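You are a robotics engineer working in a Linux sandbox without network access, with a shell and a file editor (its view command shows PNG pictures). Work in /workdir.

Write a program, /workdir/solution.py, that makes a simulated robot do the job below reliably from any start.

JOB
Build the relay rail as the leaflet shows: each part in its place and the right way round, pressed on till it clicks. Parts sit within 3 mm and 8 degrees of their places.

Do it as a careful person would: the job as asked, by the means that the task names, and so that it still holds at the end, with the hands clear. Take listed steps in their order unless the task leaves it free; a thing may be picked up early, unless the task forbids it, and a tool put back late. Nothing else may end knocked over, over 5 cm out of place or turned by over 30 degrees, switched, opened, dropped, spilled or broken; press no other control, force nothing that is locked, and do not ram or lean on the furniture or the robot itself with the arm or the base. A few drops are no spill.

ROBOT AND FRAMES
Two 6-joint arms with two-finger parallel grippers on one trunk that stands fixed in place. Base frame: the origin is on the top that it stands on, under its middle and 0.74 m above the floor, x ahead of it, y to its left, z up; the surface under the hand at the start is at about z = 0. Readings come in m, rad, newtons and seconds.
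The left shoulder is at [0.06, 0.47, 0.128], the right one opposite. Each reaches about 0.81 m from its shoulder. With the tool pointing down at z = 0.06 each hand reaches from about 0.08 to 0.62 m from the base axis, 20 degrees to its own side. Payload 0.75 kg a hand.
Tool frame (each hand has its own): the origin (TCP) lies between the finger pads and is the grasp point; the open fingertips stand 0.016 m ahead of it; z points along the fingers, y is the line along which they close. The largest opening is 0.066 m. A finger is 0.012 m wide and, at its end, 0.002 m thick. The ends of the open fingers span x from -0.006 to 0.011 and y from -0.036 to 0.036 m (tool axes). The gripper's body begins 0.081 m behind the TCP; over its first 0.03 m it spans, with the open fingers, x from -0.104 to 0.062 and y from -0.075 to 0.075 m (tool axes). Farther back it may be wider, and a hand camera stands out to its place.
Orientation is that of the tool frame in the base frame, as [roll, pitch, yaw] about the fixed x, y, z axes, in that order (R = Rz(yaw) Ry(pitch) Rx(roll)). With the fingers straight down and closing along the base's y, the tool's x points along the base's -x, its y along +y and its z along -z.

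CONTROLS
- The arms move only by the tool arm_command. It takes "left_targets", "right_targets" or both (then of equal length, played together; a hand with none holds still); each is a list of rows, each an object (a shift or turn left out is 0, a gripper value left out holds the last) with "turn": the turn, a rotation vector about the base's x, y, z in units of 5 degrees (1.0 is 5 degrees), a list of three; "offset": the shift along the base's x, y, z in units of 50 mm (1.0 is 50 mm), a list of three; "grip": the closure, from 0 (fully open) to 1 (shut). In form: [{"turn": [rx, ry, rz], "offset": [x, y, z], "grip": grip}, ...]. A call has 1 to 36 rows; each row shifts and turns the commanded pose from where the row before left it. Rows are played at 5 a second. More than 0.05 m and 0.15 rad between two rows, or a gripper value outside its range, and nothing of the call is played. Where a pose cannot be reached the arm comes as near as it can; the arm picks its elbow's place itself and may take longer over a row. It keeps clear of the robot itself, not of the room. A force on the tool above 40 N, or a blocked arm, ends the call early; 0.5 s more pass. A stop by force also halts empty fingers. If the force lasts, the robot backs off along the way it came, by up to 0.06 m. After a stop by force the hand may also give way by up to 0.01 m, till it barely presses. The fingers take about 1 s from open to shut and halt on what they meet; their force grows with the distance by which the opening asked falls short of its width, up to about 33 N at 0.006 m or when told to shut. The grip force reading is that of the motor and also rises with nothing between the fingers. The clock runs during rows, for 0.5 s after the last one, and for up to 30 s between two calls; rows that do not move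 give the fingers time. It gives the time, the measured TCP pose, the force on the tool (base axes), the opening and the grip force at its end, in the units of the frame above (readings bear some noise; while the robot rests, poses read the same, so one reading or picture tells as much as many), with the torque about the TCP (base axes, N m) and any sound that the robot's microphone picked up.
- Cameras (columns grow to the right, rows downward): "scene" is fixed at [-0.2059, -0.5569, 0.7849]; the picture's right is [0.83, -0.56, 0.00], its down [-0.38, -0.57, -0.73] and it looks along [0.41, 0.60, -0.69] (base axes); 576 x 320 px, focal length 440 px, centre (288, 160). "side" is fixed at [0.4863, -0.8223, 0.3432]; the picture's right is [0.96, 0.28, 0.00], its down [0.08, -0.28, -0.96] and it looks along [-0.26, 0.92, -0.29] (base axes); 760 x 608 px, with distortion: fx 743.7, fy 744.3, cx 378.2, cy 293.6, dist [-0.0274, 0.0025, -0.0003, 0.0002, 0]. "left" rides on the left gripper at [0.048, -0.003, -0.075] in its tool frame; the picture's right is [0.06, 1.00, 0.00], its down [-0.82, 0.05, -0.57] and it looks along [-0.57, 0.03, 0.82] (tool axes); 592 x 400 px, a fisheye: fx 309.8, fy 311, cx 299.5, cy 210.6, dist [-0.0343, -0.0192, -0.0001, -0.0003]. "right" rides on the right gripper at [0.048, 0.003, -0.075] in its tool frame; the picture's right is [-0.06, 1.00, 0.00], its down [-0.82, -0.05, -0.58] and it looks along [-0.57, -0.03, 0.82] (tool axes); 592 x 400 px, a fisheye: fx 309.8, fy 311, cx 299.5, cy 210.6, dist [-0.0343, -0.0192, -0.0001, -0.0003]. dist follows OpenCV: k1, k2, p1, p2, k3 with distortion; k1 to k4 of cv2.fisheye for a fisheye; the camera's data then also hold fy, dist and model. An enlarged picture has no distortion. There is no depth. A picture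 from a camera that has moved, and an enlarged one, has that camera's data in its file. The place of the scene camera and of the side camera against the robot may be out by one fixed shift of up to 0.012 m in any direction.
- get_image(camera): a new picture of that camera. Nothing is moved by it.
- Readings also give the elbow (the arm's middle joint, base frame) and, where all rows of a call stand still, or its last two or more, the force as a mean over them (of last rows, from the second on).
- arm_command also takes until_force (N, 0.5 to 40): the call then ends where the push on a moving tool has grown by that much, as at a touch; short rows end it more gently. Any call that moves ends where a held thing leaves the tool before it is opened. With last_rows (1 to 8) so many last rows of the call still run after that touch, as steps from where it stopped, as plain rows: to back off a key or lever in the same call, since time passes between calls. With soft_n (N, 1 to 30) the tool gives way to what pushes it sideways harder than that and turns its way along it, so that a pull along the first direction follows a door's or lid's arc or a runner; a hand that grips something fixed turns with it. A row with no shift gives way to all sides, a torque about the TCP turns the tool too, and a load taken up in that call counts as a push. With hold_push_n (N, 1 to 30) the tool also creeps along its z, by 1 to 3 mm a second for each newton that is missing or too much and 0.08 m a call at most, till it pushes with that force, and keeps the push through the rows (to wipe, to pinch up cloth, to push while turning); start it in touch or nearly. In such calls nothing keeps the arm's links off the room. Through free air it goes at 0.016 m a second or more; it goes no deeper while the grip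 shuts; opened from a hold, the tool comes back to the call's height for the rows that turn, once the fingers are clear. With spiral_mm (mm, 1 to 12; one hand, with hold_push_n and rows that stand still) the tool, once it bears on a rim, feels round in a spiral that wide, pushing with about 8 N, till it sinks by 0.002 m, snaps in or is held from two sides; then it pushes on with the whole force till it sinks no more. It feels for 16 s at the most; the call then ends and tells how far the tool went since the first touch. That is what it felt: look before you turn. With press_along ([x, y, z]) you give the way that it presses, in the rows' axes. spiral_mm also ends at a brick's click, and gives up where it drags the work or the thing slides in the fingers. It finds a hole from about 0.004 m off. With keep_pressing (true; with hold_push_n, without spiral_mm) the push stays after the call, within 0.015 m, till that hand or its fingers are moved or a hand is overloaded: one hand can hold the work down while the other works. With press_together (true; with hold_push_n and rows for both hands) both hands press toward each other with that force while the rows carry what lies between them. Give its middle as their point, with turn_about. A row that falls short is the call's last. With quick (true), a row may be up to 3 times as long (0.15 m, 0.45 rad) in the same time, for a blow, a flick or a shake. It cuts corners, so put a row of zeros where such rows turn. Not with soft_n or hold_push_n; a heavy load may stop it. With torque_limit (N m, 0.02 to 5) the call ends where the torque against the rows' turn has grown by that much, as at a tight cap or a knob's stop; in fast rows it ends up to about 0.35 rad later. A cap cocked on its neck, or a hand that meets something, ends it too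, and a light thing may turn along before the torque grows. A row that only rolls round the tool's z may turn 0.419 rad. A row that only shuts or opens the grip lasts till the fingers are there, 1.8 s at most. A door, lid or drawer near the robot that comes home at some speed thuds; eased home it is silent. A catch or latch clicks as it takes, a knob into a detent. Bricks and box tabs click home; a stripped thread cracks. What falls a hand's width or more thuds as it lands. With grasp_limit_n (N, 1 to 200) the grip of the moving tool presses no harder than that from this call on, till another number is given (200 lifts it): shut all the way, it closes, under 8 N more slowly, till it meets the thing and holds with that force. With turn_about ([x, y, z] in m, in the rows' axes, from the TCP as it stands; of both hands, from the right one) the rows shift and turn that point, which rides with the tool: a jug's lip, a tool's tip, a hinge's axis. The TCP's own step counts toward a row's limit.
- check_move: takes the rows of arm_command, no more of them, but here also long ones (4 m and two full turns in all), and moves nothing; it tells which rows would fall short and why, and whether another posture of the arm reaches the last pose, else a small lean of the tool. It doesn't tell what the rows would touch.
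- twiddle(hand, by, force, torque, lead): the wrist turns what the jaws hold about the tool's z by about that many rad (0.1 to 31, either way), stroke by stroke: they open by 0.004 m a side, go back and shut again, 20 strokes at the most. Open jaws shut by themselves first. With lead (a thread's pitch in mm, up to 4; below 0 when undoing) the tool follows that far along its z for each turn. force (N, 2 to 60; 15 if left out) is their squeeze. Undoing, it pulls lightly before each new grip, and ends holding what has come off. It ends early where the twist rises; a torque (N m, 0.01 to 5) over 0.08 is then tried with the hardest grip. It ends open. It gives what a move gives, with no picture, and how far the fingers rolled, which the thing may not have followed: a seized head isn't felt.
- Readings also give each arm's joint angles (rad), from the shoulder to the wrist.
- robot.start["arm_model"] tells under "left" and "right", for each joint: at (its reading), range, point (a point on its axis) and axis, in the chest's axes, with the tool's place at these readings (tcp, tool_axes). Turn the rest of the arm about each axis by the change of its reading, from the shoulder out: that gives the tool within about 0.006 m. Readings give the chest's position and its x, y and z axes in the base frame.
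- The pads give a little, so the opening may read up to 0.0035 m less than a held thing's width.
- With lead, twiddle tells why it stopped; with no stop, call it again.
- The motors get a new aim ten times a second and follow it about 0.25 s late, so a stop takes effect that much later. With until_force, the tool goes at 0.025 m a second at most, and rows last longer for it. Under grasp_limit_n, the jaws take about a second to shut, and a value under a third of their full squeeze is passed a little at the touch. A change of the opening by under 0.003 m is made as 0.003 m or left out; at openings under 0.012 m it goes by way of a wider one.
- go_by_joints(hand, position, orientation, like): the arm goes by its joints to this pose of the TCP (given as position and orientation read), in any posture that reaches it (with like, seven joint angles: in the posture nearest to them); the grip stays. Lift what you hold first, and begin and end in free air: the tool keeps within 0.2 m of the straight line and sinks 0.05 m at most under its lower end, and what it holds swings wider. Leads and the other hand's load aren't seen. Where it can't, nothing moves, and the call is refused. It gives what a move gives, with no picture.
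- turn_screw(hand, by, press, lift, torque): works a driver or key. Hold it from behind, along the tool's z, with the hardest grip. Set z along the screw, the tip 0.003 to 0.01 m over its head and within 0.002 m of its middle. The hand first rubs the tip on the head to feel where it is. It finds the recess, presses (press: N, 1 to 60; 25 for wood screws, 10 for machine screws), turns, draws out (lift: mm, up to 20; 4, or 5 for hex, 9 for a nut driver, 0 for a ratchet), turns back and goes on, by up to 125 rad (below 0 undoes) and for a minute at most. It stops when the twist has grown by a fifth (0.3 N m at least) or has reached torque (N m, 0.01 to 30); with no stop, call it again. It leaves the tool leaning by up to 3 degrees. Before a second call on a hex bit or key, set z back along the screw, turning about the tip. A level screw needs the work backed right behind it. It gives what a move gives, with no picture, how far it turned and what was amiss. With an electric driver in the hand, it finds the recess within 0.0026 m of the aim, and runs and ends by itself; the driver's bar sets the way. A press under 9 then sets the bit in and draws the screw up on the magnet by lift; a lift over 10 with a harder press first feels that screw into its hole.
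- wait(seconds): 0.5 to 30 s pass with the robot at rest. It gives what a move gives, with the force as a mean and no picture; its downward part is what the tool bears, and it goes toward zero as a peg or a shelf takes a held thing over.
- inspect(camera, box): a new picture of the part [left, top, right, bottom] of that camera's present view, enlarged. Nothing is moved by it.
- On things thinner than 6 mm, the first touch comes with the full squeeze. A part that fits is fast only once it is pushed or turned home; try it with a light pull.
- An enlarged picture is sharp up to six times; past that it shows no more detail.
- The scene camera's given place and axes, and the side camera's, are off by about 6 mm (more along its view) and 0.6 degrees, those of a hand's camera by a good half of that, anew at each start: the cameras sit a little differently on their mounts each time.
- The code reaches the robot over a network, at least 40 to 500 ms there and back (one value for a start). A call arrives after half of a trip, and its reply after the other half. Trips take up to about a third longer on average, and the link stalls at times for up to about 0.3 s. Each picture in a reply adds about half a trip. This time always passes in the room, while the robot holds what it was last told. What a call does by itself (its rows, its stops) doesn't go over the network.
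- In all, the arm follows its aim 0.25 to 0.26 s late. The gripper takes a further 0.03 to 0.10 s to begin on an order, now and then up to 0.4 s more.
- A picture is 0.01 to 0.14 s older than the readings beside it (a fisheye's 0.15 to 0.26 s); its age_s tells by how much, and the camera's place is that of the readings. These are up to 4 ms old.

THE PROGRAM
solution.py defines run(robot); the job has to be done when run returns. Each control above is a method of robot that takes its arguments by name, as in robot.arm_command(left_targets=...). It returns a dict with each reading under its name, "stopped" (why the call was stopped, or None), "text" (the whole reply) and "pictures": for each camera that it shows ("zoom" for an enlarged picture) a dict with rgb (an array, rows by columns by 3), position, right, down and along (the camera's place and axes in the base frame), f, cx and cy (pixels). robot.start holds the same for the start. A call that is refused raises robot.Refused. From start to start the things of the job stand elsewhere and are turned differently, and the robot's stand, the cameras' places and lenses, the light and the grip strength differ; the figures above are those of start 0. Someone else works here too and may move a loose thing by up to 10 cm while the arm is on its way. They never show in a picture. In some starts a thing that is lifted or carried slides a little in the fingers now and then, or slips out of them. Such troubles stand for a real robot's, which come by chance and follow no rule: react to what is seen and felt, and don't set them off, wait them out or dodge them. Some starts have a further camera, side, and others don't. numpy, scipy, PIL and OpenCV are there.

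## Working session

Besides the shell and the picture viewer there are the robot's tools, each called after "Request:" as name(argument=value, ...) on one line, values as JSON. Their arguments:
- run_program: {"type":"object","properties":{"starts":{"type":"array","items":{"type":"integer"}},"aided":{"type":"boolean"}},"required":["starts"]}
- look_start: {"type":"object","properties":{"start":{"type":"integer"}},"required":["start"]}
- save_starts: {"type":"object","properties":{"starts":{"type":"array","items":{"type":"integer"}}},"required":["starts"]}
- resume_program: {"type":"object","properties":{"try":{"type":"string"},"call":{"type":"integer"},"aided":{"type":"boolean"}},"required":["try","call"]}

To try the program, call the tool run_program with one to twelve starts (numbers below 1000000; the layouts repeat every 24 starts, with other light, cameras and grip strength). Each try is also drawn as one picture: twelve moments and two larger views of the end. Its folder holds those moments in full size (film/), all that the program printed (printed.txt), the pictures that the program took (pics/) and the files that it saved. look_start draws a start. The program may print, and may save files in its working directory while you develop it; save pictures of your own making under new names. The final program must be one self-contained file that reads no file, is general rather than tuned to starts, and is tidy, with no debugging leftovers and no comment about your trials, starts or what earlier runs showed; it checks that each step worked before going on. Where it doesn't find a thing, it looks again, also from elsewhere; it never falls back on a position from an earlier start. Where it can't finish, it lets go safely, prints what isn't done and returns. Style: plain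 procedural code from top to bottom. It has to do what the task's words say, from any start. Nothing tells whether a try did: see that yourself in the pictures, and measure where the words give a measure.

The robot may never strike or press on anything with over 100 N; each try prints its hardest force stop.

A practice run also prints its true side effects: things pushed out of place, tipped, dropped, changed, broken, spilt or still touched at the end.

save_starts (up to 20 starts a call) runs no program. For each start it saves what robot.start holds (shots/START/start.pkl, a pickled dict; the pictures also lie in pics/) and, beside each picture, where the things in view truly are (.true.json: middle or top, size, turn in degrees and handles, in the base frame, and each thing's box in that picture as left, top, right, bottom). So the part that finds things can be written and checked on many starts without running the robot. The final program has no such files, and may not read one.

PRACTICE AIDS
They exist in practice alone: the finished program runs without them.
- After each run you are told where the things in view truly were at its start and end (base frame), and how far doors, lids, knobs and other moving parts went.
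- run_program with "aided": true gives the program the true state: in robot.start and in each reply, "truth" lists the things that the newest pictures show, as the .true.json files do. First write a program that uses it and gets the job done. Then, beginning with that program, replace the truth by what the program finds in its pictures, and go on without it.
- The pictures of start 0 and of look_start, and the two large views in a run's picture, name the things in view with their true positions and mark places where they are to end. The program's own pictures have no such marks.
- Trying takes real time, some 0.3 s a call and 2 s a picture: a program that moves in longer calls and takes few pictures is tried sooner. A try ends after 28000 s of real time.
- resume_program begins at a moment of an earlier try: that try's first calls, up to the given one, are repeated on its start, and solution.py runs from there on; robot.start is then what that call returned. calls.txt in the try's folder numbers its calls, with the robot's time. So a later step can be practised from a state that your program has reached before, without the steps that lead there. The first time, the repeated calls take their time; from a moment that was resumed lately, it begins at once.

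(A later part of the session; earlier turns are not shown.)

```bash
cd /workdir && cat src/a_geometry.py src/b_shapes.py
```

```text
"""Builds the relay rail: finds each part with the hand cameras, stands it up, and presses it into its place.

Lengths are in mm, angles in rad, and poses are 4 x 4 matrices. A part's own frame has x along the rail,
y toward the back of the plate and z up.
"""
import itertools
import re

import cv2
import numpy as np
from scipy.linalg import block_diag
from scipy.optimize import least_squares
from scipy.spatial import ConvexHull

cv2.setNumThreads(1)
DEG, UP = np.pi / 180, np.array([0, 0, 1.0])


# ---------------------------------------------------------------- geometry

def unit(v):
    return v / (np.linalg.norm(v, axis=-1, keepdims=True) + 1e-12)


def dot(a, b):
    return np.einsum("...i,...i->...", a, b)


def cross(a, b):
    return a[..., [1, 2, 0]] * b[..., [2, 0, 1]] - a[..., [2, 0, 1]] * b[..., [1, 2, 0]]


def shift(x, y, z):
    pose = np.eye(4)
    pose[:3, 3] = x, y, z
    return pose


def turn(x, y, z):
    pose = np.eye(4)
    pose[:3, :3] = cv2.Rodrigues(np.array([x, y, z], float))[0]
    return pose


def rotation_vector(rotation):
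    axis = np.array([rotation[2, 1] - rotation[1, 2], rotation[0, 2] - rotation[2, 0], rotation[1, 0] - rotation[0, 1]])
    sine, cosine = np.linalg.norm(axis) / 2, (np.trace(rotation) - 1) / 2
    if cosine < -0.999:
        return cv2.Rodrigues(np.ascontiguousarray(rotation))[0].ravel()
    return unit(axis) * np.arctan2(sine, cosine)


def inverse(pose):
    return np.linalg.inv(pose)


def carry(pose, points):
    return np.asarray(points, float) @ pose[:3, :3].T + pose[:3, 3]


def nudged(pose, step):
    """The pose shifted by step[:3] and turned about its own origin by step[3:], both in the outer axes."""
    out = turn(*step[3:]) @ pose
    out[:3, 3] = pose[:3, 3] + step[:3]
    return out


def difference(pose, base):
    """The step that takes base to pose."""
    return np.r_[pose[:3, 3] - base[:3, 3], rotation_vector(pose[:3, :3] @ base[:3, :3].T)]


def apart(pose, base):
    step = difference(pose, base)
    return np.linalg.norm(step[:3]), np.linalg.norm(step[3:])


def to_segment(points, start, end):
    share = np.clip(dot(points - start, end - start) / dot(end - start, end - start), 0, 1)
    return np.linalg.norm(points - start - share[..., None] * (end - start), axis=-1)


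def span(size):
    return (-size / 2, size / 2) if np.isscalar(size) else size


def box(x, y, z):
    """Corners of a box; each side is a width about zero or a pair of limits."""
    return np.array(list(itertools.product(span(x), span(y), span(z))), float)


def planes_of(corners):
    planes = ConvexHull(corners).equations
    return planes[np.unique(np.round(planes, 4) + 0.0, axis=0, return_index=True)[1]]


def stack_planes(groups):
    """Convex solids as one array [solid, plane, 4]; short lists are filled up with repeats."""
    most = max(len(group) for group in groups)
    return np.array([group[np.arange(most) % len(group)] for group in groups])


def outside_by(solids, points):
    """How far each point lies outside each convex solid, by the solid's planes."""
    count, most = solids.shape[:2]
    flat = solids.reshape(-1, 4)
    return (flat[:, :3] @ points.T + flat[:, 3:]).reshape(count, most, -1).max(1).T


def hidden(solids, points, eye, slack=0.25):
    """Which points have one of the convex solids between them and the eye."""
    count, most = solids.shape[:2]
    flat = solids.reshape(-1, 4)
    here = (flat[:, :3] @ points.T + flat[:, 3:] + slack).astype(np.float32)
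    there = (flat[:, :3] @ eye + flat[:, 3] + slack).astype(np.float32)[:, None]
    fall = here - there + np.float32(1e-6)
    share = here / fall
    enter = np.where(fall > 0, share, 0).reshape(count, most, -1).max(1)
    leave = np.where(fall < 0, share, 1).reshape(count, most, -1).min(1)
    return (np.maximum(enter, 0) < np.minimum(leave, 1)).any(0)


# ---------------------------------------------------------------- shapes

# Each colour is a range of redness, of blueness and of brightness, measured against the table top.
COLOURS = {"any": (-9, 9, -9, 9, -9, 9), "line": (-9, 9, -9, 9, -9, 9), "blur": (-9, 9, -9, 9, -9, 9),
           "plate": (0.05, 0.21, -0.14, 0.1, -1.0, 0.6), "rail": (0.0, 0.33, -0.25, 0.1, -0.9, 0.7),
           "wood": (0.25, 0.46, -0.38, -0.08, -1.0, 0.3), "hole": (-0.6, 0.55, -0.3, 1.0, -2.0, -0.7),
           "black": (-0.08, 0.55, -0.1, 0.62, -2.0, -0.7), "grey": (0.07, 0.19, 0.0, 0.16, -1.25, 0.3),
           "white": (0.07, 0.24, -0.14, 0.1, -0.8, 0.8), "beige": (0.18, 0.44, -0.42, -0.02, -1.3, 0.0),
           "red": (1.2, 2.65, -0.55, 0.12, -1.4, -0.3), "orange": (0.85, 1.4, -1.9, -0.4, -1.15, 0.0),
           "yellow": (0.25, 0.58, -2.4, -0.5, -1.05, 0.25), "green": (-1.4, -0.5, -1.55, -0.55, -1.4, -0.15),
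           "jade": (-2.2, -0.62, -0.74, -0.3, -1.4, -0.15), "blue": (-1.85, -0.4, 0.55, 1.0, -1.35, 0.0),
           "teal": (-2.0, -0.7, 0.2, 0.45, -1.2, -0.1), "navy": (-0.6, 0.1, 0.3, 0.85, -1.8, -0.6),
           "copper": (0.5, 1.0, -1.0, 0.0, -1.1, 0.45)}
COLOUR = {name: number for number, name in enumerate(COLOURS)}


def solid(colour, corners, bevel=0.0):
    return {"colour": COLOUR[colour], "corners": corners, "planes": planes_of(corners), "bevel": bevel}


def plug(colour, x, y, z, chamfer=(1.6, 2.0)):
    """A block whose lower end is chamfered all round."""
    (x0, x1), (y0, y1), (cut, rise) = span(x), span(y), chamfer
    tip = box((x0 + cut, x1 - cut), (y0 + cut, y1 - cut), (z[0], z[0]))[::2]
    return solid(colour, np.vstack([box(x, y, (z[0] + rise, z[1])), tip]))


def mark(colour, ground, x, y, z, side=None):
    """A flat rectangle on a face; the face's coordinate is given as a list of one number."""
    sides = [x, y, z]
    axis = next(k for k in range(3) if isinstance(sides[k], list))
    level = sides[axis][0]
    sides[axis] = (level, level)
    corners = np.unique(box(*sides), axis=0)[[0, 1, 3, 2]]
    normal = np.eye(3)[axis] * (side or np.sign(level))
    return {"colour": COLOUR[colour], "ground": COLOUR[ground], "corners": corners, "normal": normal}


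def along(a, b, spacing, trim=0.0):
    length = np.linalg.norm(b - a)
    count = max(1, round((length - 2 * trim) / spacing))
    return a + unit(b - a) * (trim + (np.arange(count)[:, None] + 0.5) / count * (length - 2 * trim))


def paint(marks, points, normal, colour):
    """The colours that points of a face have under the marks."""
    colours = np.full(len(points), colour)
    for item in marks:
        if item["normal"] @ normal > 0.9 and item["colour"] != COLOUR["line"]:
            slack = 0.3 * np.abs(item["normal"])
            within = (points > item["corners"].min(0) - slack) & (points < item["corners"].max(0) + slack)
            colours[within.all(1)] = item["colour"]
    return colours


def make_shape(solids, marks=(), spacing=2.0, clear=(), sign=None, plug_length=0):
    """Samples the edges and faces of a union of convex solids, of which the first is the one to take it by.

    Clear solids fill space but hide nothing. The sign is a dark patch on top that tells the back from the front.
    """
    planes = stack_planes([item["planes"] for item in solids])
    edges, faces = [], []

    def filled(points):
        return outside_by(planes, points).min(1) < 0

    def add_edge(points, tangent, wings, normals, colours, bevel):
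        if len(points):
            sides = [paint(marks, points + 0.3 * wings[k], normals[k], colours[k]) if colours[k] != COLOUR["line"]
                     else np.full(len(points), colours[k]) for k in (0, 1)]
            shared = np.tile(np.r_[tangent, np.ravel(wings), np.ravel(normals), bevel], (len(points), 1))
            edges.append(np.column_stack([points, shared, *sides]))

    for item in list(solids) + list(clear):
        corners, colour = item["corners"], item["colour"]
        touching = np.abs(item["planes"][:, :3] @ corners.T + item["planes"][:, 3:]) < 0.02
        for i, j in itertools.combinations(range(len(touching)), 2):
            ends = corners[touching[i] & touching[j]]
            if len(ends) != 2:
                continue
            n1, n2 = item["planes"][i, :3], item["planes"][j, :3]
            w1, w2 = unit(n1 * (n1 @ n2) - n2), unit(n2 * (n1 @ n2) - n1)
            points, tangent = along(ends[0], ends[1], spacing, 0.4), unit(ends[1] - ends[0])
            over1, over2 = filled(points + 0.15 * (n1 + w1)), filled(points + 0.15 * (n2 + w2))
            beyond = filled(points + 0.15 * (n1 + n2))
            add_edge(points[~(over1 | over2 | beyond)], tangent, (w1, w2), (n1, n2), (colour, colour), item["bevel"])
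            for covered, free, wing, normal in ((over1, over2, w2, n2), (over2, over1, w1, n1)):
                for corner in (True, False):
                    chosen = points[covered & ~free & (beyond == corner)]
                    if len(chosen):
                        other = solids[outside_by(planes, chosen[:1] - 0.15 * (wing + normal)).argmin()]["colour"]
                        if corner:
                            add_edge(chosen, tangent, (wing, normal), (normal, wing), (colour, other), 0)
                        elif other > colour:
                            add_edge(chosen, tangent, (wing, -wing), (normal, normal), (colour, other), 0)
        for plane, on_plane in zip(item["planes"], touching):
            normal, ring = plane[:3], corners[on_plane]
            first = unit(cross(normal, np.eye(3)[np.abs(normal).argmin()]))
            axes = np.array([first, cross(normal, first)])
            flat = ring @ axes.T
            grid = [along(flat.min(0)[[k]], flat.max(0)[[k]], 2 * spacing)[:, 0] for k in (0, 1)]
            points = np.array(list(itertools.product(*grid))) @ axes - plane[3] * normal
            points = points[(outside_by(item["planes"][None], points)[:, 0] < 0.02) & ~filled(points + 0.15 * normal)]
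            faces.append(np.column_stack([points, np.tile(normal, (len(points), 1)), paint(marks, points, normal, colour)]))
    for item in (item for item in marks if item["colour"] != COLOUR["blur"]):
        normal, middle = item["normal"], item["corners"].mean(0)
        for a, b in zip(item["corners"], np.roll(item["corners"], 1, 0)):
            points, inward = along(a, b, spacing, 0.4), unit(middle - (a + b) / 2)
            points = points[filled(points - 0.3 * inward - 0.3 * normal) & ~filled(points + 0.3 * normal)]
            add_edge(points, unit(b - a), (inward, -inward), (normal, normal), (item["colour"], item["ground"]), 0)
    edges, faces = np.vstack(edges), np.vstack(faces)
    everything = list(clear) + list(solids)
    corners = np.vstack([item["corners"] for item in everything])
    return {"sign": sign, "plug": plug_length, "crispness": 0.8 if clear else 1.0,
            "edge": edges[:, :3], "tangent": edges[:, 3:6], "wings": edges[:, 6:12].reshape(-1, 2, 3),
            "normals": edges[:, 12:18].reshape(-1, 2, 3), "bevel": edges[:, 18], "sides": edges[:, 19:].astype(int),
            "face": faces[:, :3], "facing": faces[:, 3:6], "tint": faces[:, 6].astype(int),
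            "opaque": planes, "solids": stack_planes([item["planes"] for item in everything]),
            "hulls": [item["corners"] for item in everything], "corners": corners,
            "middle": (corners.min(0) + corners.max(0)) / 2, "size": np.ptp(corners, axis=0)}


def placed(solids, pose):
    return solids @ inverse(pose)


PLATE_TOP, RAIL_TOP = 8.0, 15.5
FIELDS = [(-124.2, 10), (-110.8, 16), (-94.4, 16), (-78.0, 16), (-61.6, 16), (-44.2, 18), (-9.2, 36), (35.8, 38),
          (76.8, 28), (108.8, 20), (124.2, 10)]


def plate_shape():
    solids = [solid("plate", box(302.4, 120, (0, PLATE_TOP)), 0.5), solid("rail", box(278.4, 25, (PLATE_TOP, 9)))]
    for wall, flange in (((12.5, 13.5), (13.5, 17.5)), ((-13.5, -12.5), (-17.5, -13.5))):
        solids.append(solid("rail", box(278.4, wall, (PLATE_TOP, RAIL_TOP))))
        solids.append(solid("rail", box(278.4, flange, (RAIL_TOP - 1, RAIL_TOP))))
    marks = [mark("yellow", "plate", 260, (-59, -52), [PLATE_TOP + 0.1])]
    marks += [mark("any", "rail", (x - 7.5, x + 7.5), 5, [9.1]) for x in range(-125, 126, 25)]
    marks += [mark("line", "line", (x - width / 2, x + width / 2), 90, [PLATE_TOP + 0.1]) for x, width in FIELDS]
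    return make_shape(solids, marks, 7.0)


PLATE = plate_shape()
HOLDER = make_shape([solid("wood", box(420, (108, 156), (0, 16)))], spacing=10)


def about(middle, size):
    return middle - size / 2, middle + size / 2


def both_sides(colour, ground, width, y, z):
    return [mark(colour, ground, [side * width / 2], y, z) for side in (-1, 1)]


def rail_solids(colour, width, length, shoulder, top_length, height):
    foot = np.array([(x, y, z) for x in span(width) for y, z in ((18, 5), (18, 2.5), (19.5, 0), (length / 2, 0), (length / 2, 5))])
    pieces = box(width, top_length, (shoulder, height)), box(width, length, (5, shoulder)), foot, foot * [1, -1, 1]
    return [solid(colour, corners, 0.3) for corners in pieces]


def terminal_shape(colour):
    marks = [mark("hole", colour, 5, 5, [56])]
    marks += [mark("blur", colour, 9, about(y, 9), [56]) for y in (-14, 14)]
    marks += [mark("blur", colour, 10, [y], (13, 27)) for y in (-30, 30)]
    if colour == "green":
        marks += [item for y in (-6.6, 6.6) for item in both_sides("yellow", colour, 16, about(y, 3.8), (34.2, 56))]
        marks += [mark("yellow", colour, 16, about(y, 3.8), [56]) for y in (-6.6, 6.6)]
    return make_shape(rail_solids(colour, 16, 60, 34, 46, 56), marks)


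def end_stop_shape():
    marks = [mark("blur", "beige", 6, about(y, 6), [42]) for y in (-12, 12)]
    marks += [mark("blur", "beige", 5, [y], (27, 39)) for y in (-20, 20)]
    return make_shape(rail_solids("beige", 10, 52, 20.2, 40, 42), marks)


def fuse_terminal_shape():
    marks = [mark("blur", "black", 10, [y], (10, 21)) for y in (-33, 33)]
    return make_shape(rail_solids("black", 18, 66, 26, 44, 46), marks)


def supply_shape():
    marks = both_sides("teal", "white", 36, (12.5, 22.5), (55, 60))
    marks += [mark("teal", "white", 36, (12.5, 22.5), [60]), mark("teal", "white", 36, [22.5], (55, 60))]
    return make_shape(rail_solids("white", 36, 84, 38, 45, 60), marks, 2.5, sign=(28, (14.5, 20.5), 60))


def socket_shape(colour, width, slot):
    holes = [(slot, about(7, 14)), (4, about(18.5, 4)), (10, about(-19.7, 6))]
    marks = [mark("hole", colour, x, y, [32]) for x, y in holes]
    return make_shape(rail_solids(colour, width, 80, 20, 53, 32), marks, sign=(slot - 3, (2, 12), 32))


def bridge_shape():
    pins = [plug("copper", about(x, 4.7), 4.7, (0, 12), (1, 1.5)) for x in (-8.2, 8.2)]
    return make_shape([solid("red", box(30, 9, (12, 28)), 0.5)] + pins, spacing=1.2, plug_length=12)


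def carrier_shape():
    solids = [solid("yellow", box(16, 34, (10.2, 36)), 0.9), plug("yellow", 10, 26, (0, 10.2))]
    return make_shape(solids, spacing=1.4, plug_length=10)


def lamp_shape(colour):
    marks = [mark("blur", "black", 5, [y], (2.5, 8)) for y in (-2.5, 2.5)]
    solids = [solid(colour, box(15, 10, (8.3, 30)), 0.6), plug("black", 9, 5, (0, 8.3), (1.3, 1.8))]
    return make_shape(solids, marks, 1.0, plug_length=8)


def relay_shape(colour, width, length, height, slot):
    cover = solid(colour, box(width, length, (12.2, height)), 0.8)
    solids = [solid("black", box(width, length, (8, 12.2)), 0.5), plug("black", slot - 1, 13.6, (0, 8)),
              plug("black", 3, about(11.5, 3), (3, 8), (0.7, 1)),
              solid("navy", box(width - 4, about(length / 2 - 5, 6), (height, height + 0.7)))]
    marks = both_sides("blur", "black", slot - 1, 11, (2.5, 8))
    sign = (width - 7, about(length / 2 - 5, 3), height + 1)
    if colour != "any":
        marks.append(mark("blur", colour, width - 4, [-length / 2], (16, height - 5)))
        return make_shape([cover] + solids, marks, 1.5, sign=sign, plug_length=8)
    solids += [solid("copper", drum(7.6, 18.5, 39) - [0, 4, 0]), solid("white", box(width - 4, about(-length / 2, 0.6), (19, 53)))]
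    marks.append(mark("blur", "copper", 20, about(-4, 20), [39]))
    return make_shape(solids, marks, 1.5, [cover], sign, 8)


def drum(radius, low, high):
    angles = (np.arange(8) + 0.5) * np.pi / 4
    return np.array([(1.08 * radius * np.cos(angle), 1.08 * radius * np.sin(angle), z) for angle in angles for z in (low, high)])


SHAPES = {"end stop": end_stop_shape(), "earth terminal": terminal_shape("green"), "neutral terminal": terminal_shape("blue"),
          "line terminal": terminal_shape("grey"), "fuse terminal": fuse_terminal_shape(), "power supply": supply_shape(),
          "black socket": socket_shape("black", 38, 15), "blue socket": socket_shape("blue", 28, 13),
          "grey socket": socket_shape("grey", 20, 9), "bridge": bridge_shape(), "fuse carrier": carrier_shape(),
          "red lamp": lamp_shape("red"), "green lamp": lamp_shape("jade"), "yellow lamp": lamp_shape("yellow"),
          "clear relay": relay_shape("any", 34, 34, 58, 15), "orange relay": relay_shape("orange", 22, 28, 48, 13),
          "white relay": relay_shape("white", 15, 30, 44, 9)}
```

```bash
cd /workdir && cat src/c_vision.py src/f_motion.py
```

```text
# ---------------------------------------------------------------- vision

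TONE = np.float32([[1.6, 0, 0], [-1.6, -1.2, 0], [0, 1.2, 0]]) + np.float32([-0.05, -0.22, 1]) / 3
RANGES = np.float32(list(COLOURS.values())).reshape(-1, 3, 2)
ALIKE = 10  # so many samples of an edge err together


def toned(view, point=None, radius=None):
    """The view, or its part round a point, at five scales and with its colours as shares of the table's."""
    rgb, blocked, corner = view["rgb"], view["blocked"], np.zeros(2, int)
    if point is not None:
        pixels = pixels_of(view, point + box(2, 2, 0) @ view["pose"][:3, :3].T * radius * 1.2)
        corner = np.clip(pixels.min(0), 0, np.array(blocked.shape[::-1]) - 32).astype(int)
        end = np.maximum(pixels.max(0), corner + 32).astype(int)
        rgb, blocked = (image[corner[1]:end[1], corner[0]:end[0]] for image in (rgb, blocked))
    curves = ((np.arange(256)[:, None, None] / view["table"] + 0.18) / 1.18).astype(np.float32)
    levels = [cv2.GaussianBlur(cv2.LUT(rgb, curves), (0, 0), 0.7)]
    for _ in range(4):
        levels.append(cv2.pyrDown(levels[-1]))
    return dict(view, rgb=rgb, blocked=blocked, levels=levels, centre=view["centre"] - corner)


def pixels_of(view, points):
    local = (points - view["pose"][:3, 3]) @ view["pose"][:3, :3]
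    return local[..., :2] / np.maximum(local[..., 2:], 1) * view["focal"] + view["centre"]


def rays_of(view, pixels):
    flat = (np.asarray(pixels, float) - view["centre"]) / view["focal"]
    return np.concatenate([flat, np.ones_like(flat[..., :1])], -1) @ view["pose"][:3, :3].T


def in_sight(view, pixels, margin=2):
    height, width = view["blocked"].shape
    x, y = pixels[..., 0], pixels[..., 1]
    seen = (x > margin) & (y > margin) & (x < width - 1 - margin) & (y < height - 1 - margin)
    return seen & (view["blocked"][(y * seen).astype(int), (x * seen).astype(int)] == 0)


def sample(view, pixels, level):
    spots = (pixels / 2 ** level).astype(np.float32)
    return cv2.remap(view["levels"][level], spots, None, cv2.INTER_LINEAR, borderMode=cv2.BORDER_REPLICATE)


def tones_of(shares):
    """Two hues and a brightness, all zero on the table top."""
    return np.log(shares) @ TONE


def likeness(colours, tones, leeway=1.0):
    """How well tones pass for colours, from 0 to 1; things in the shade take on the hues round them."""
    middle, half = RANGES.mean(2)[colours], np.ptp(RANGES, axis=2)[colours] / 2
    excess = np.maximum(np.abs(tones - middle) - half, 0) / (0.02 + 0.35 * half - 0.04 * np.minimum(tones[..., 2:], 0)) / leeway
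    return 1 / (1 + dot(excess, excess)) ** 2


def outline(shape, pose, view, screens=None):
    """The shape's edge samples that the view shows, with the colours expected before and behind each edge."""
    camera = inverse(view["pose"]) @ pose
    eye = inverse(camera)[:3, 3]
    sight = unit(eye - shape["edge"])
    facing = dot(shape["normals"], sight[:, None])
    local = carry(camera, shape["edge"])
    pixels = local[:, :2] / np.maximum(local[:, 2:], 1) * view["focal"] + view["centre"]
    keep = np.flatnonzero((facing.max(1) > 0.12) & (local[:, 2] > 15) & in_sight(view, pixels))
    keep = keep[~hidden(shape["opaque"], shape["edge"][keep], eye)] if len(keep) else keep
    if screens is not None and len(keep):
        keep = keep[~hidden(screens, carry(pose, shape["edge"][keep]), view["pose"][:3, 3])]
    sight, facing, tangent, wings = sight[keep], facing[keep], shape["tangent"][keep], shape["wings"][keep]
    across = cross(tangent, sight)
    weight = np.linalg.norm(across, axis=1)
    rows = np.arange(len(keep))
    front = facing.argmax(1)
    across = unit(across) * -np.sign(dot(across, wings[rows, front]))[:, None]
    rim = facing.min(1) < 0.03
    normals = shape["normals"][keep]
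    inset = -shape["bevel"][keep] * np.abs(dot(normals, across[:, None])).min(1) * rim
    points = shape["edge"][keep] + inset[:, None] * across
    local = carry(camera, points)
    direction = unit((across @ camera[:3, :3].T)[:, :2])
    slope = np.column_stack([direction, -dot(direction, local[:, :2]) / local[:, 2]]) * (view["focal"] / local[:, 2:])
    behind = np.where(rim, -1, shape["sides"][keep, 1 - front])
    return {"points": carry(pose, points), "pixels": local[:, :2] / local[:, 2:] * view["focal"] + view["centre"],
            "direction": direction, "slope": slope @ view["pose"][:3, :3].T, "before": shape["sides"][keep, front],
            "behind": behind, "weight": weight, "index": keep}


def edge_peaks(view, lines, level, reach):
    """The places (in pixels) and qualities of the best three edges across each sample."""
    steps = np.arange(-reach - 3, reach + 4) * 2.0 ** level
    spots = lines["pixels"][:, None] + steps[:, None] * lines["direction"][:, None]
    sideways = (lines["direction"] @ [[0, 1], [-1, 0]] * 1.5 * 2 ** level)[:, None]
    shares = (sample(view, spots, level) + sample(view, spots + sideways, level) + sample(view, spots - sideways, level)) / 3
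    plain, tones = shares @ TONE, tones_of(shares)
    change, contrast = plain[:, 3:-1] - plain[:, 1:-3], tones[:, 4:-2] - tones[:, 2:-4]
    dip = np.maximum(np.minimum(plain[:, 4:, 2], plain[:, :-4, 2]) - plain[:, 2:-2, 2], 0) * 1.5
    drawn = (lines["before"] == COLOUR["line"])[:, None]
    strength = np.where(drawn, dip, np.sqrt(dot(change, change)))
    left, middle, right = strength[:, :-2], strength[:, 1:-1], strength[:, 2:]
    contrast = np.where(drawn, middle ** 2, dot(contrast, contrast))
    quality = ((middle > left) & (middle >= right)) * contrast / (contrast + 0.04 ** 2 + (0.03 / plain[:, 3:-3, 2]) ** 2)
    quality *= np.sqrt(middle / (cv2.dilate(middle, np.ones((1, 7), np.uint8)) + 1e-6))
    quality *= 0.1 + 0.9 * likeness(lines["before"][:, None], tones[:, :-6], view["leeway"])
    quality *= 0.1 + 0.9 * likeness(np.maximum(lines["behind"], 0)[:, None], tones[:, 6:], view["leeway"])
    place = np.arange(-reach, reach + 1) + 0.5 * (right - left) / np.maximum(2 * middle - left - right, 1e-6)
    best = np.argsort(-quality, axis=1)[:, :3]
    return np.take_along_axis(np.clip(place, -99, 99), best, 1) * 2 ** level, np.take_along_axis(quality, best, 1)


def belief(axis, shift_along, shift_across, turn_about, turn_across):
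    """A 6 x 6 weight from the doubts (mm and degrees) along and across an axis."""
    on, off = np.outer(axis, axis), np.eye(3) - np.outer(axis, axis)
    shifts, turns = on / shift_along ** 2 + off / shift_across ** 2, on / turn_about ** 2 + off / turn_across ** 2
    return ALIKE * block_diag(shifts, turns / DEG ** 2)


def fit_pose(shape, pose, views, doubt, prior=None, screens=None):
    """Moves a pose that may be off by doubt (mm) till the shape's edges lie on those in the views.

    Each view may slip by its slack, and prior is a pose with a 6 x 6 weight. Returns the pose, a score from 0 to 1
    and the 6 x 6 weight that the pictures give the result.
    """
    middle = shift(*shape["middle"])
    centred, slips = pose @ middle, np.zeros((len(views), 2))
    anchor, firmness = (prior[0] @ middle, prior[1]) if prior else (centred, np.diag([0.002] * 3 + [2.0] * 3))
    scales = [view["focal"] / max(carry(inverse(view["pose"]), centred[:3, 3])[2], 60) for view in views]
    firmness = block_diag(firmness, *(np.eye(2) * ALIKE / (view["slack"] * scale) ** 2 for view, scale in zip(views, scales)))
    score, certainty, finest = 0.0, np.zeros((6, 6)), 0
    while finest < 2:
        finest += doubt * max(scales, default=0) < 5
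        rows, places, qualities, weights, widths, grains = [], [], [], [], [], []
        for view, scale, slip, which in zip(views, scales, slips, np.eye(len(views))):
            lines = outline(shape, centred @ inverse(middle), dict(view, centre=view["centre"] + slip), screens)
            if len(lines["index"]) < 4:
                continue
            level = int(np.clip(np.ceil(np.log2(max(doubt * scale, 1) / 10)), 0, 4))
            place, quality = edge_peaks(view, lines, level, int(np.clip(doubt * scale / 2 ** level + 2, 4, 14)))
            levers = cross(lines["points"] - centred[:3, 3], lines["slope"])
            rows.append(np.hstack([lines["slope"], levers, np.kron(which, lines["direction"])]))
            places.append(place)
            qualities.append(quality)
            weights.append(lines["weight"] * np.where(lines["before"] == lines["behind"], 0.5, 1))
            widths.append(np.full(len(place), max(doubt * scale * 0.6, 2.0)))
            grains.append(np.full(len(place), max(2 ** level, 0.25 * scale)))
        if not rows:
            return pose, 0.0, certainty[:6, :6]
        rows, places, qualities = np.vstack(rows), np.vstack(places), np.vstack(qualities)
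        weights, widths, grains = np.concatenate(weights), np.concatenate(widths), np.concatenate(grains)
        step, away = np.zeros(len(firmness)), np.r_[difference(centred, anchor), slips.ravel()]
        for narrowing in (1.0, 0.85, 0.7, 0.6, 0.5, 0.4):
            width = np.maximum(widths * narrowing, grains)
            misses = places - (rows @ step)[:, None]
            votes = qualities * np.exp(-0.5 * (misses / width[:, None]) ** 2)
            shares = votes / (votes.sum(1, keepdims=True) + 0.3) * (weights / width ** 2)[:, None]
            certainty = (rows.T * shares.sum(1)) @ rows
            step += np.linalg.solve(certainty + firmness, rows.T @ (shares * misses).sum(1) - firmness @ (away + step))
        centred, slips = nudged(centred, step[:6]), slips + step[6:].reshape(-1, 2)
        score = float(votes.max(1) @ weights / (weights.sum() + 3))
        doubt *= 0.45
    discord = (np.linalg.norm(slips, axis=1) / scales).max() / 4
    return centred @ inverse(middle), score / (1 + discord ** 4), certainty[:6, :6]


def patches_of(shape, pose, view, screens=None):
    """The shape's face samples that the view shows: their pixels, colours and apparent sizes."""
    eye = carry(inverse(pose), view["pose"][:3, 3])
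    areas, pixels = dot(shape["facing"], unit(eye - shape["face"])), pixels_of(view, carry(pose, shape["face"]))
    keep = np.flatnonzero((areas > 0.2) & in_sight(view, pixels))
    solids = [shape["opaque"]] + ([] if screens is None else [screens @ pose])
    for group in solids:
        keep = keep[~hidden(group, shape["face"][keep], eye)] if len(keep) else keep
    return pixels[keep], shape["tint"][keep], areas[keep]


# ---------------------------------------------------------------- moving

PLAY, PLAY_BY_SAG = np.array([2.7, 1.6, 4.6, 1.8, 2.8, 2.5]) / 1000, np.array([0, 0.61, 0.24, 0.13, 0, 0])
STIFFNESS = np.array([90, 310, 330, 75, 95, 13]) * 1000
DROOP = np.array([0, 25, 18.2, 91, 44, 0]) / 1e6


def sag(joints):
    """How far the joints give under the arm's own weight."""
    elbow, wrist, tool, axes = links(joints)
    tip = tool[..., :3, 3]
    levers = [tip, wrist + (elbow + tip) / 2, wrist + tip / 2 - 1.5 * elbow] + [(tip - wrist) / 2] * 3
    return -cross(axes, np.stack(levers, -2))[..., 2] * DROOP


def listen(cell, arm, reply):
    """Counts the parts that are heard to click in or come off."""
    heard = reply.get("heard", "")
    cell["clicks"] += heard.count("snap") - heard.count("pop")
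    if "pop" in heard:
        cell["suspect"] = carry(tool_of(arm), PINCH)
    return reply


def command(cell, arm, rows):
    """Plays rows and notes the readings and sounds. Returns whether all of them were played; a stop upsets both arms' aims."""
    reply = listen(cell, arm, cell["robot"].arm_command(**{arm["name"] + "_targets": rows}))
    played = not (reply["stopped"] or "out of reach" in reply["text"])
    for each in cell["arms"]:
        take_readings(each, reply)
        if each["part"] and each["opening"] < 2.5:
            lose(each["part"], tool_of(each)[:3, 3])
            each["part"] = None
        if not played:
            each.update(aim=links(each["joints"] - sag(each["joints"]))[2], goal=each["joints"], in_step=False)
    return played


def allowed(cell, arm, rows, path):
    """Asks the controller about rows that come near the robot itself, and remembers the postures that it refuses."""
    if body_gaps(arm, path).min() > 45:
        return True
    short = re.search(r"fall short: row ([\d, ]+)", cell["robot"].check_move(**{arm["name"] + "_targets": rows})["text"])
    if short:
        numbers = short[1].split(",")
        arm["refused"] += [path[min(int(number), len(path)) - 1] for number in (numbers[0], numbers[-1])]
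        log("REFUSED", arm["name"], arm["refused"][-2:], body_gaps(dict(arm, refused=[]), np.array(arm["refused"][-2:])))  # DEV
    return not short or body_gaps(arm, path[-1]) > body_gaps(arm, path[0]) + 10 and int(numbers[-1]) < 3


def closure(opening):
    return float(np.clip(1 - opening / 66, 0, 1))


def grip(cell, arm, opening):
    command(cell, arm, [{"grip": closure(opening)}])


def drive(cell, arm, path, opening=None, rest=1, force=0.0):
    """Follows a joint path, aiming beyond it by the joints' friction and sag, and by what bears down with force (N)."""
    path = np.vstack([arm["goal"], path])
    ways, sags = np.clip(np.diff(path, axis=0) / 0.0004, -1, 1), sag(path)
    joints, load = path[-1] + arm["offsets"], np.array([0, 0, -force])
    torques = jacobian(joints).T @ np.r_[load, cross(links(joints)[2][:3, :3] @ PINCH, load)]
    aims = path + np.vstack([ways[:1], ways]) * (PLAY + PLAY_BY_SAG * np.abs(sags)) - sags + arm["trim"] + torques / STIFFNESS
    for some in np.array_split(np.arange(len(path)), len(path) // 31 + 1):
        aim, rows = arm["aim"], []
        for pose in links(aims[some])[2]:
            step = difference(pose, aim)
            step = np.round(step / max(1, np.linalg.norm(step[:3]) / 49.5, np.linalg.norm(step[3:]) / 0.148), 6)
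            rows.append({"offset": (step[:3] / 50).tolist(), "turn": (step[3:] / (5 * DEG)).tolist()})
            aim = nudged(aim, step)
        if opening is not None:
            rows[0]["grip"] = closure(opening)
        if not allowed(cell, arm, rows, path[some]):
            return False
        arm.update(aim=aim, goal=path[some[-1]])
        if not command(cell, arm, rows + [{"offset": [0, 0, 0]}] * rest):
            return False
    return True


def get_in_step(cell, arm):
    """Rises a little by the joints, after which the commanded pose is known again."""
    aim = shift(0, 0, 15) @ links(arm["joints"])[2]
    angles = [np.arctan2(aim[2, 1], aim[2, 2]), -np.arcsin(aim[2, 0]), np.arctan2(aim[1, 0], aim[0, 0])]
    try:
        reply = cell["robot"].go_by_joints(hand=arm["name"], position=((aim[:3, 3] + arm["origin"]) / 1000).tolist(),
                                           orientation=np.array(angles).tolist(),
                                           like=np.insert(arm["joints"] * SIGNS[arm["name"]], 2, 0).tolist())
        take_readings(arm, listen(cell, arm, reply))
        arm.update(aim=aim, goal=arm["joints"], trim=np.zeros(6), in_step=not reply["stopped"])
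    except cell["robot"].Refused:
        log("go_by_joints refused", __import__("sys").exc_info()[1])  # DEV
        arm["goal"] = arm["joints"]


def paced(arm, path, pace):
    """Thins a dense joint path to rows of at most pace mm that ease in and out."""
    steps = np.diff(tool_at(arm, path), axis=0)
    efforts = [np.linalg.norm(steps[:, :3, 3], axis=1) / pace, np.linalg.norm(steps[:, :3, :3], axis=(1, 2)) / 0.175,
               np.abs(np.diff(path, axis=0)).max(1) / 0.2]
    effort = np.r_[0, np.cumsum(np.max(efforts, 0) + 1e-9)]
    order = np.arange(int(effort[-1] + 2.6) if effort[-1] > 0.5 else 1)
    shares = np.minimum(1, 0.3 + 0.4 * np.minimum(order, order[::-1]))
    marks = np.cumsum(shares) / shares.sum() * effort[-1]
    return np.column_stack([np.interp(marks, effort, column) for column in path.T])


def straight(arm, start, end):
    """The joints along a straight move of the tool."""
    step = difference(end, start)
    return joints_for(arm, np.array([nudged(start, step * share) for share in np.linspace(0, 1, 9)]))


def glide(cell, arm, tool, pace=12, **options):
    return drive(cell, arm, paced(arm, straight(arm, tool_at(arm, arm["goal"]), tool), pace), **options)


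def steer(cell, arm, tool, offsets, tolerance, tries=4):
    """Goes to a pose by way of these offsets from it, mending the aim till the readings show the fingertips there.

    Returns False where the hand is held up on its way.
    """
    stages = [shift(*offset) @ tool for offset in offsets] + [tool] * tries
    for number, stage in enumerate(stages):
        arm["goal"] = arm["joints"]
        if not glide(cell, arm, stage, 10):
            return False
        miss = carry(tool_of(arm), PINCH) - carry(stage, PINCH)
        log("steer", number, miss.round(1))  # DEV
        if np.linalg.norm(miss) > (4 if number else 7):
            return False
        arm["trim"] = arm["trim"] + 0.8 / (1 + 0.6 * number) * (arm["goal"] - arm["joints"])
        if stage is tool and np.linalg.norm(miss / tolerance) < 1 + 0.12 * (number - len(offsets)):
            break
    return True


def rise(cell, arm, height):
    arm["goal"] = arm["joints"]
    return glide(cell, arm, shift(0, 0, height) @ tool_of(arm), rest=2)


def swing(arm, start, end, lift, bow):
    """A joint path on which the wrist goes straight, but for an arch upward and a bow of its place and its joints."""
    shares = np.linspace(0, 1, 41)[:, None]
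    progress = np.interp(shares, [0, 0.12, 0.88, 1], [0, 0.02, 0.98, 1]) if lift else shares
    path = start + (end - start) * progress + arm["offsets"]
    wrists = links(path[[0, -1]])[1]
    wrists = wrists[0] + (wrists[1] - wrists[0]) * progress + np.sin(np.pi * progress) * bow[:3]
    wrists[:, 2:] += lift * np.sin(np.pi / 2 * np.minimum(1, 5 * np.minimum(shares, 1 - shares)))
    return np.hstack([shoulder_joints(wrists), path[:, 3:] + np.sin(np.pi * progress) * bow[3:]]) - arm["offsets"]


def route(cell, arm, start, end):
    """The lowest free path between two postures, for the arm and what it holds; after the plain ones, chance ones are tried."""
    obstacles, best, best_gap = room_for(cell, arm), None, -np.inf
    outward = (links((start + end) / 2)[1] - links(np.array([start, end]))[1].mean(0)) * [1, 1, 0]
    plain = [(lift, np.r_[bow, 0, 0, 0]) for lift in (0, 25, 55, 100) for bow in ([0, 0, 0], outward, [90, 0, 0], [-70, 0, 0])]
    chance = zip(cell["dice"].uniform(20, 130, 70), cell["dice"].normal(size=(70, 6)) * [80, 80, 30, 0.3, 0.25, 0.7])
    for lift, bow in plain + list(chance):
        path = swing(arm, start, end, lift, bow)
        if (path < np.minimum(LOWEST, start) - 0.04).any() or (path > np.maximum(HIGHEST, start) + 0.04).any():
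            continue
        tools = tool_at(arm, path)
        gap = np.minimum(hand_gaps(obstacles, tools, arm["opening"]), arm_gaps(obstacles, arm, path))
        if arm["part"]:
            gap = np.minimum(gap, gaps(obstacles, spread(tools @ arm["hold"], arm["part"]["shape"]["edge"][::5])))
        spare = (gap - np.minimum(12, np.minimum(gap[0] + np.arange(41), gap[-1] + np.arange(41)[::-1]))).min()
        if spare > best_gap + 1:
            best, best_gap = path, spare
        if best_gap > -2:
            break
    return best if best_gap > -9 else None


def travel(cell, arm, joints, **options):
    """Goes to a posture through free air, and rises and tries again where the arm is stopped."""
    part = arm["part"]
    for _ in range(3):
        if not arm["in_step"]:
            get_in_step(cell, arm)
        arm["trim"] = arm["trim"] * np.exp(-2 * np.abs(joints - arm["goal"]).max())
        path = route(cell, arm, arm["goal"], joints)
        if path is None or arm["part"] is not part or body_gaps(arm, joints) < -10:
            log("no route", arm["name"], arm["goal"], joints)  # DEV
            return False
        if drive(cell, arm, paced(arm, path, 38), **options):
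            return arm["part"] is part
    return False
```

```bash
cd /workdir && cat src/g_look.py
```

```text
# ---------------------------------------------------------------- looking

SIGHT = unit(np.array([-0.26, 0, 1.0]))
UNSEEN = block(box(2000, 2000, (0, 58)))  # stands in for the parts till they are found


def picture_pose(picture):
    left, _, right = np.linalg.svd(np.array([picture["right"], picture["down"], picture["along"]]).T)
    pose = shift(*(np.array(picture["position"]) * 1000))
    pose[:3, :3] = left @ right
    return pose


def snap(cell, arm, target, radius):
    """An enlarged picture from the arm's camera, of what lies within radius of the target."""
    tool = tool_at(arm, arm["joints"])
    pose, lens = tool @ arm["mount"], arm["lens"]
    local = carry(inverse(pose), target)
    middle = unit(local[:2]) * np.arctan2(np.linalg.norm(local[:2]), local[2]) * lens["f"] + [lens["cx"], lens["cy"]]
    half = np.clip(np.arctan2(radius, np.linalg.norm(local)) * lens["f"], 50, 170)
    middle = np.clip(middle, half, np.array(lens["rgb"].shape[1::-1]) - half)
    frame = [int(value) for value in np.r_[middle - half, middle + half]]
    picture = listen(cell, arm, cell["robot"].inspect(camera=arm["name"], box=frame))["pictures"]["zoom"]
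    view = {"rgb": picture["rgb"], "pose": pose, "focal": picture["f"], "centre": np.array([picture["cx"], picture["cy"]]) - 0.5,
            "joints": arm["joints"], "slack": 0.6, "leeway": 1.0}
    blocked = np.zeros(view["rgb"].shape[:2], np.uint8)
    for hull in finger_hulls(arm["opening"]):
        grown = (hull[:, None] + box(*[arm["blur"]] * 3)).reshape(-1, 3)
        corners = np.clip(pixels_of(view, carry(tool, grown)), -2e4, 2e4).astype(np.int32)
        cv2.fillConvexPoly(blocked, cv2.convexHull(corners), 1)
    view["blocked"] = blocked
    view["table"] = table_colour(arm, view)
    return view


def close_up(view):
    """A view made ready for fitting a part that is known to be there, so that its colours count for less."""
    return dict(toned(view), leeway=2.2)


def table_colour(arm, view):
    """The colour that the table top has in a picture, which takes out the camera's cast and exposure."""
    height, width = view["blocked"].shape
    pixels = np.array(list(itertools.product(range(6, width, 14), range(6, height, 14))))
    rays, eye = rays_of(view, pixels), view["pose"][:3, 3]
    x, y, _ = (eye - rays * eye[2] / np.minimum(rays[:, 2:], -0.01)).T
    colours = view["rgb"][pixels[:, 1], pixels[:, 0]] + 1.0
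    free = view["blocked"][pixels[:, 1], pixels[:, 0]] == 0
    if len(arm["casts"]) < 8:
        bare = free & (y > -200) & (y < 100) & ((np.abs(x) > 160) | (np.abs(y) > 70))
        greenest = colours[bare if bare.sum() > 60 else free]
        greenest = np.median(greenest[np.argsort(greenest[:, 0] / greenest[:, 1])[:len(greenest) * 4 // 5]], 0)
        arm["casts"].append(greenest / greenest[1])
    cast = np.median(arm["casts"], 0)
    redness, blueness = np.log(colours / colours[:, 1:2] / cast).T[::2]
    table = free & (np.abs(redness) < 0.035) & (np.abs(blueness) < 0.09) & (colours[:, 1] > 45)
    plate = free & (np.abs(redness - 0.1) < 0.06) & (np.abs(x) < 150) & (np.abs(np.abs(y) - 38) < 20) & (colours[:, 1] > 45)
    levels = np.r_[colours[table, 1], colours[plate, 1] / 1.33, [140] * 5]
    return cast * np.percentile(levels, 55)


def viewpoints(cell, arm, target, distance, leans=(0, 0.3, 0.6)):
    """Free postures in which the arm's camera looks at the target, with the way that it looks in each."""
    leanings = [turn(lean * np.cos(way), lean * np.sin(way), 0)
                for lean in leans for way in np.arange(8 if lean else 1) * np.pi / 4]
    upright = turn(0, np.pi + np.arcsin(-SIGHT[0]), 0)
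    tools = (np.array(leanings)[:, None] @ np.array([turn(0, 0, k * np.pi / 6) @ upright for k in range(12)])).reshape(-1, 4, 4)
    ways = tools[:, :3, :3] @ SIGHT
    tools[:, :3, 3] = target - distance * ways - tools[:, :3, :3] @ arm["mount"][:3, 3]
    joints = joints_for(arm, tools)
    keep = np.flatnonzero(within_reach(joints))
    if len(keep):
        obstacles = room_for(cell, arm)
        free = hand_gaps(obstacles, tools[keep], 66, 14 + arm["blur"] * 4) > 13 + arm["blur"] * 4
        keep = keep[free & (arm_gaps(obstacles, arm, joints[keep]) > 8)]
    return joints[keep], ways[keep]


def park(cell, arm):
    side = np.sign(arm["origin"][1])
    joints = np.array([-0.15 * side, -0.35, 1.9, 0, 1.55, 0])
    if np.abs(arm["goal"] - joints).max() < 0.05 or travel(cell, arm, joints, rest=0):
        return True
    return rise(cell, arm, 50) and travel(cell, arm, joints, rest=0)


def look_round(cell, arm, point, distance, radii, count, facing=None):
    """Views of a point from several sides, one for each radius; one side is to show what faces the given way."""
    park(cell, partner(cell, arm))
    (joints, ways), views, alike = viewpoints(cell, arm, point, distance, (0, 0.35, 0.7)), [], 0.0
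    if not len(joints):
        return views
    costs, screens = 0.1 * strain(joints) + 0.3 * cell["dice"].random(len(joints)), screens_near(cell, point)
    if count == 1:
        costs += 2 * np.linalg.norm(ways[:, :2], axis=1)
    elif screens is not None and (others := outside_by(screens, point[None])[0] > 12).any():
        costs += [3 * hidden(screens[others], point + box(24, 24, 6), point - distance * way).mean() for way in ways]
    for _ in range(count + 2):
        showing = 0 if facing is None or views else np.minimum(-ways @ facing, 0.55)
        best = (costs + 0.5 * np.abs(joints - arm["goal"]).max(1) + 6 * alike - 4 * showing).argmin()
        costs[best] += 9
        if len(views) < count * len(radii) and travel(cell, arm, joints[best], opening=66, rest=2):
            alike = np.maximum(alike, ways @ ways[best] - 0.72)
            views += [snap(cell, arm, point, radius) for radius in radii]
    return views


def nearer_arm(cell, point):
    return cell["arms"][int(point[0] > 0)]


def look_at(cell, point, *options):
    """Looks round a point with the nearer arm, or else with the other."""
    arm = nearer_arm(cell, point)
    return look_round(cell, arm, point, *options) or look_round(cell, partner(cell, arm), point, *options)


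def plate_template():
    """The plate from above as tones, 2 mm a pixel."""
    image = np.zeros((140, 320, 3), np.float32)
    image[10:130, 9:311], image[53:87, 21:299], image[11:18, 30:290] = (0.15, 0, 0.2), (0.2, -0.05, 0.35), (0.45, -1, 0.05)
    for x in range(35, 286, 25):
        image[68:73, x - 7:x + 8] = 0.15, 0, -0.6
    return cv2.GaussianBlur(cv2.resize(image, None, fx=0.5, fy=0.5, interpolation=cv2.INTER_AREA), (0, 0), 1.2)


def search_plate(view, turns):
    """Where the plate roughly is in a view whose own place is in doubt."""
    x, y = np.meshgrid(np.arange(-150, 150) * 2.0 + 1, np.arange(-105, 105) * 2.0 + 1)
    grid, template, found = np.stack([x, y, x * 0 + PLATE_TOP], -1), plate_template(), []
    for angle in turns:
        pixels = pixels_of(view, carry(turn(0, 0, angle), grid))
        image = np.maximum(tones_of(sample(view, pixels, 2)) * in_sight(view, pixels)[..., None], [-9, -9, -0.5]).astype(np.float32)
        _, score, _, (column, row) = cv2.minMaxLoc(cv2.matchTemplate(image, template, cv2.TM_CCORR))
        found.append((score, turn(0, 0, angle) @ shift(2 * column - 140, 2 * row - 140, 0)))
    return max(found, key=lambda item: item[0])[1]


def sight_plate(view, doubt):
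    """The plate's pose in a view, with its score and weight."""
    guess = search_plate(view, np.arange(-24, 25, 3) * DEG * min(1, doubt / 40)) if doubt > 8 else np.eye(4)
    best = fit_pose(PLATE, fit_pose(PLATE, guess, [view], min(doubt, 9))[0], [view], 3)
    for slip in (0, -25, 25, -12, 12, -50, 50) * 2:
        if best[1] < 0.64:
            again = fit_pose(PLATE, fit_pose(PLATE, best[0] @ shift(slip, 0, 0), [view], 9)[0], [view], 3)
            best = max(best, again, key=lambda item: item[1])
    return best


def set_errors(arm, errors):
    arm["shoulder"] = shift(*errors[:3]) @ arm["nominal"][0]
    arm["offsets"], arm["mount"] = errors[3:9], nudged(arm["nominal"][1], errors[9:])


def solve_errors(arm):
    """Finds the shoulder's place, the joints' offsets and the camera's mount from the sightings of the plate."""
    spreads = np.r_[50, 50, 0.5, [0.06] * 6, [3] * 3, [0.005] * 3]

    def misses(scaled):
        set_errors(arm, scaled * spreads)
        cameras = tool_at(arm, np.array([item[0] for item in arm["sightings"]])) @ arm["mount"]
        each = np.array([weight @ difference(camera, seen) for camera, (_, seen, weight) in zip(cameras, arm["sightings"])])
        return np.r_[(each / (1 + dot(each, each)[:, None] / 30) ** 0.25).ravel(), scaled]

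    result = least_squares(misses, arm["errors"], method="lm")
    arm["errors"] = result.x
    return np.linalg.norm(misses(result.x)[:-15].reshape(-1, 6), axis=1)


def add_sighting(arm, view, doubt):
    pose, score, certainty = sight_plate(dict(toned(view), slack=0.001), doubt)
    log("sighting", score, dd(pose, np.eye(4)))  # DEV
    if score < 0.5:
        return False
    lever = np.eye(6)
    lever[:3, 3:] = np.cross(np.eye(3), view["pose"][:3, 3] - carry(pose, PLATE["middle"])).T
    lever = np.kron(np.eye(2), pose[:3, :3].T) @ lever
    spread_of = lever @ inverse(certainty) @ lever.T * 4 + np.diag([0.15 ** 2] * 3 + [0.0006 ** 2] * 3)
    arm["sightings"].append((view["joints"], inverse(pose) @ view["pose"], np.linalg.cholesky(inverse(spread_of)).T))
    return True


def calibrate(cell, arm):
    """Looks at the plate in postures as unlike as can be, to learn where the hand truly is at given readings."""
    side, tried, sightings = -np.sign(arm["origin"][1]), [], arm["sightings"]
    for number in range(30):
        target = np.array([side * (30, 100, 60, -50, 110)[number % 5], 0, PLATE_TOP])
        distance = 290 if len(sightings) < 2 else (230, 270, 195)[number % 3]
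        leans = (0.05, 0.25) if len(sightings) < 2 else (0.2, 0.45) if len(sightings) < 5 else (0.2, 0.5, 0.8)
        joints, ways = viewpoints(cell, arm, target, distance, leans)
        if len(joints):
            novelty = np.min([np.linalg.norm((joints - other) * [2, 2, 2, 1, 2, 0.6], axis=1) for other in tried] or [0], 0)
            worth = novelty * min(1, len(sightings) / 4) - 0.06 * strain(joints) - 9 * ways[:, 2] * (not tried)
            tried.append(joints[worth.argmax()])
            doubt = [60, 25, 15, 10, 10, 6][min(5, len(sightings))]
            if travel(cell, arm, tried[-1], rest=2) and add_sighting(arm, snap(cell, arm, target, distance * 0.55), doubt):
                solve_errors(arm)
                cell["fixtures"] = fixtures_round(cell["arms"]) + [UNSEEN]
                arm["blur"] = max(2.0, 8.0 - len(sightings))
        if len(sightings) == 14:
            break
    while len(sightings) > 5 and (misses := solve_errors(arm)).max() > 4.2:
        del sightings[misses.argmax()]
    log("calibrated", len(tried), solve_errors(arm), arm["shoulder"][:3, 3], arm["offsets"] / DEG)  # DEV
    return len(sightings) >= 7


def make_arm(robot, name):
    """An arm as its readings give it, in a frame where the plate is taken to lie squarely ahead of the robot."""
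    start = robot.start
    origin = (np.array(start["arm_model"][name]["point"][1]) + np.round(start["chest position"], 3)) * 1000
    arm = {"name": name, "origin": origin, "lens": start["pictures"][name], "errors": np.zeros(15), "sightings": [], "casts": [],
           "refused": [], "trim": np.zeros(6), "part": None, "hold": None, "blur": 7.0}
    take_readings(arm, start)
    mount = inverse(shift(*origin) @ links(arm["joints"])[2]) @ picture_pose(arm["lens"])
    arm["nominal"] = (turn(0, 0, np.pi / 2) @ shift(*(origin - [270, 0, 0])), mount)
    set_errors(arm, np.zeros(15))
    arm.update(aim=links(arm["joints"])[2], goal=arm["joints"], in_step=False)
    return arm


def make_cell(robot):
    arms = [make_arm(robot, name) for name in ("left", "right")]
    return {"robot": robot, "arms": arms, "parts": parts_list(), "fixtures": fixtures_round(arms) + [UNSEEN], "clicks": 0,
            "suspect": np.zeros(3), "mistakes": [], "dice": np.random.default_rng(0)}
```

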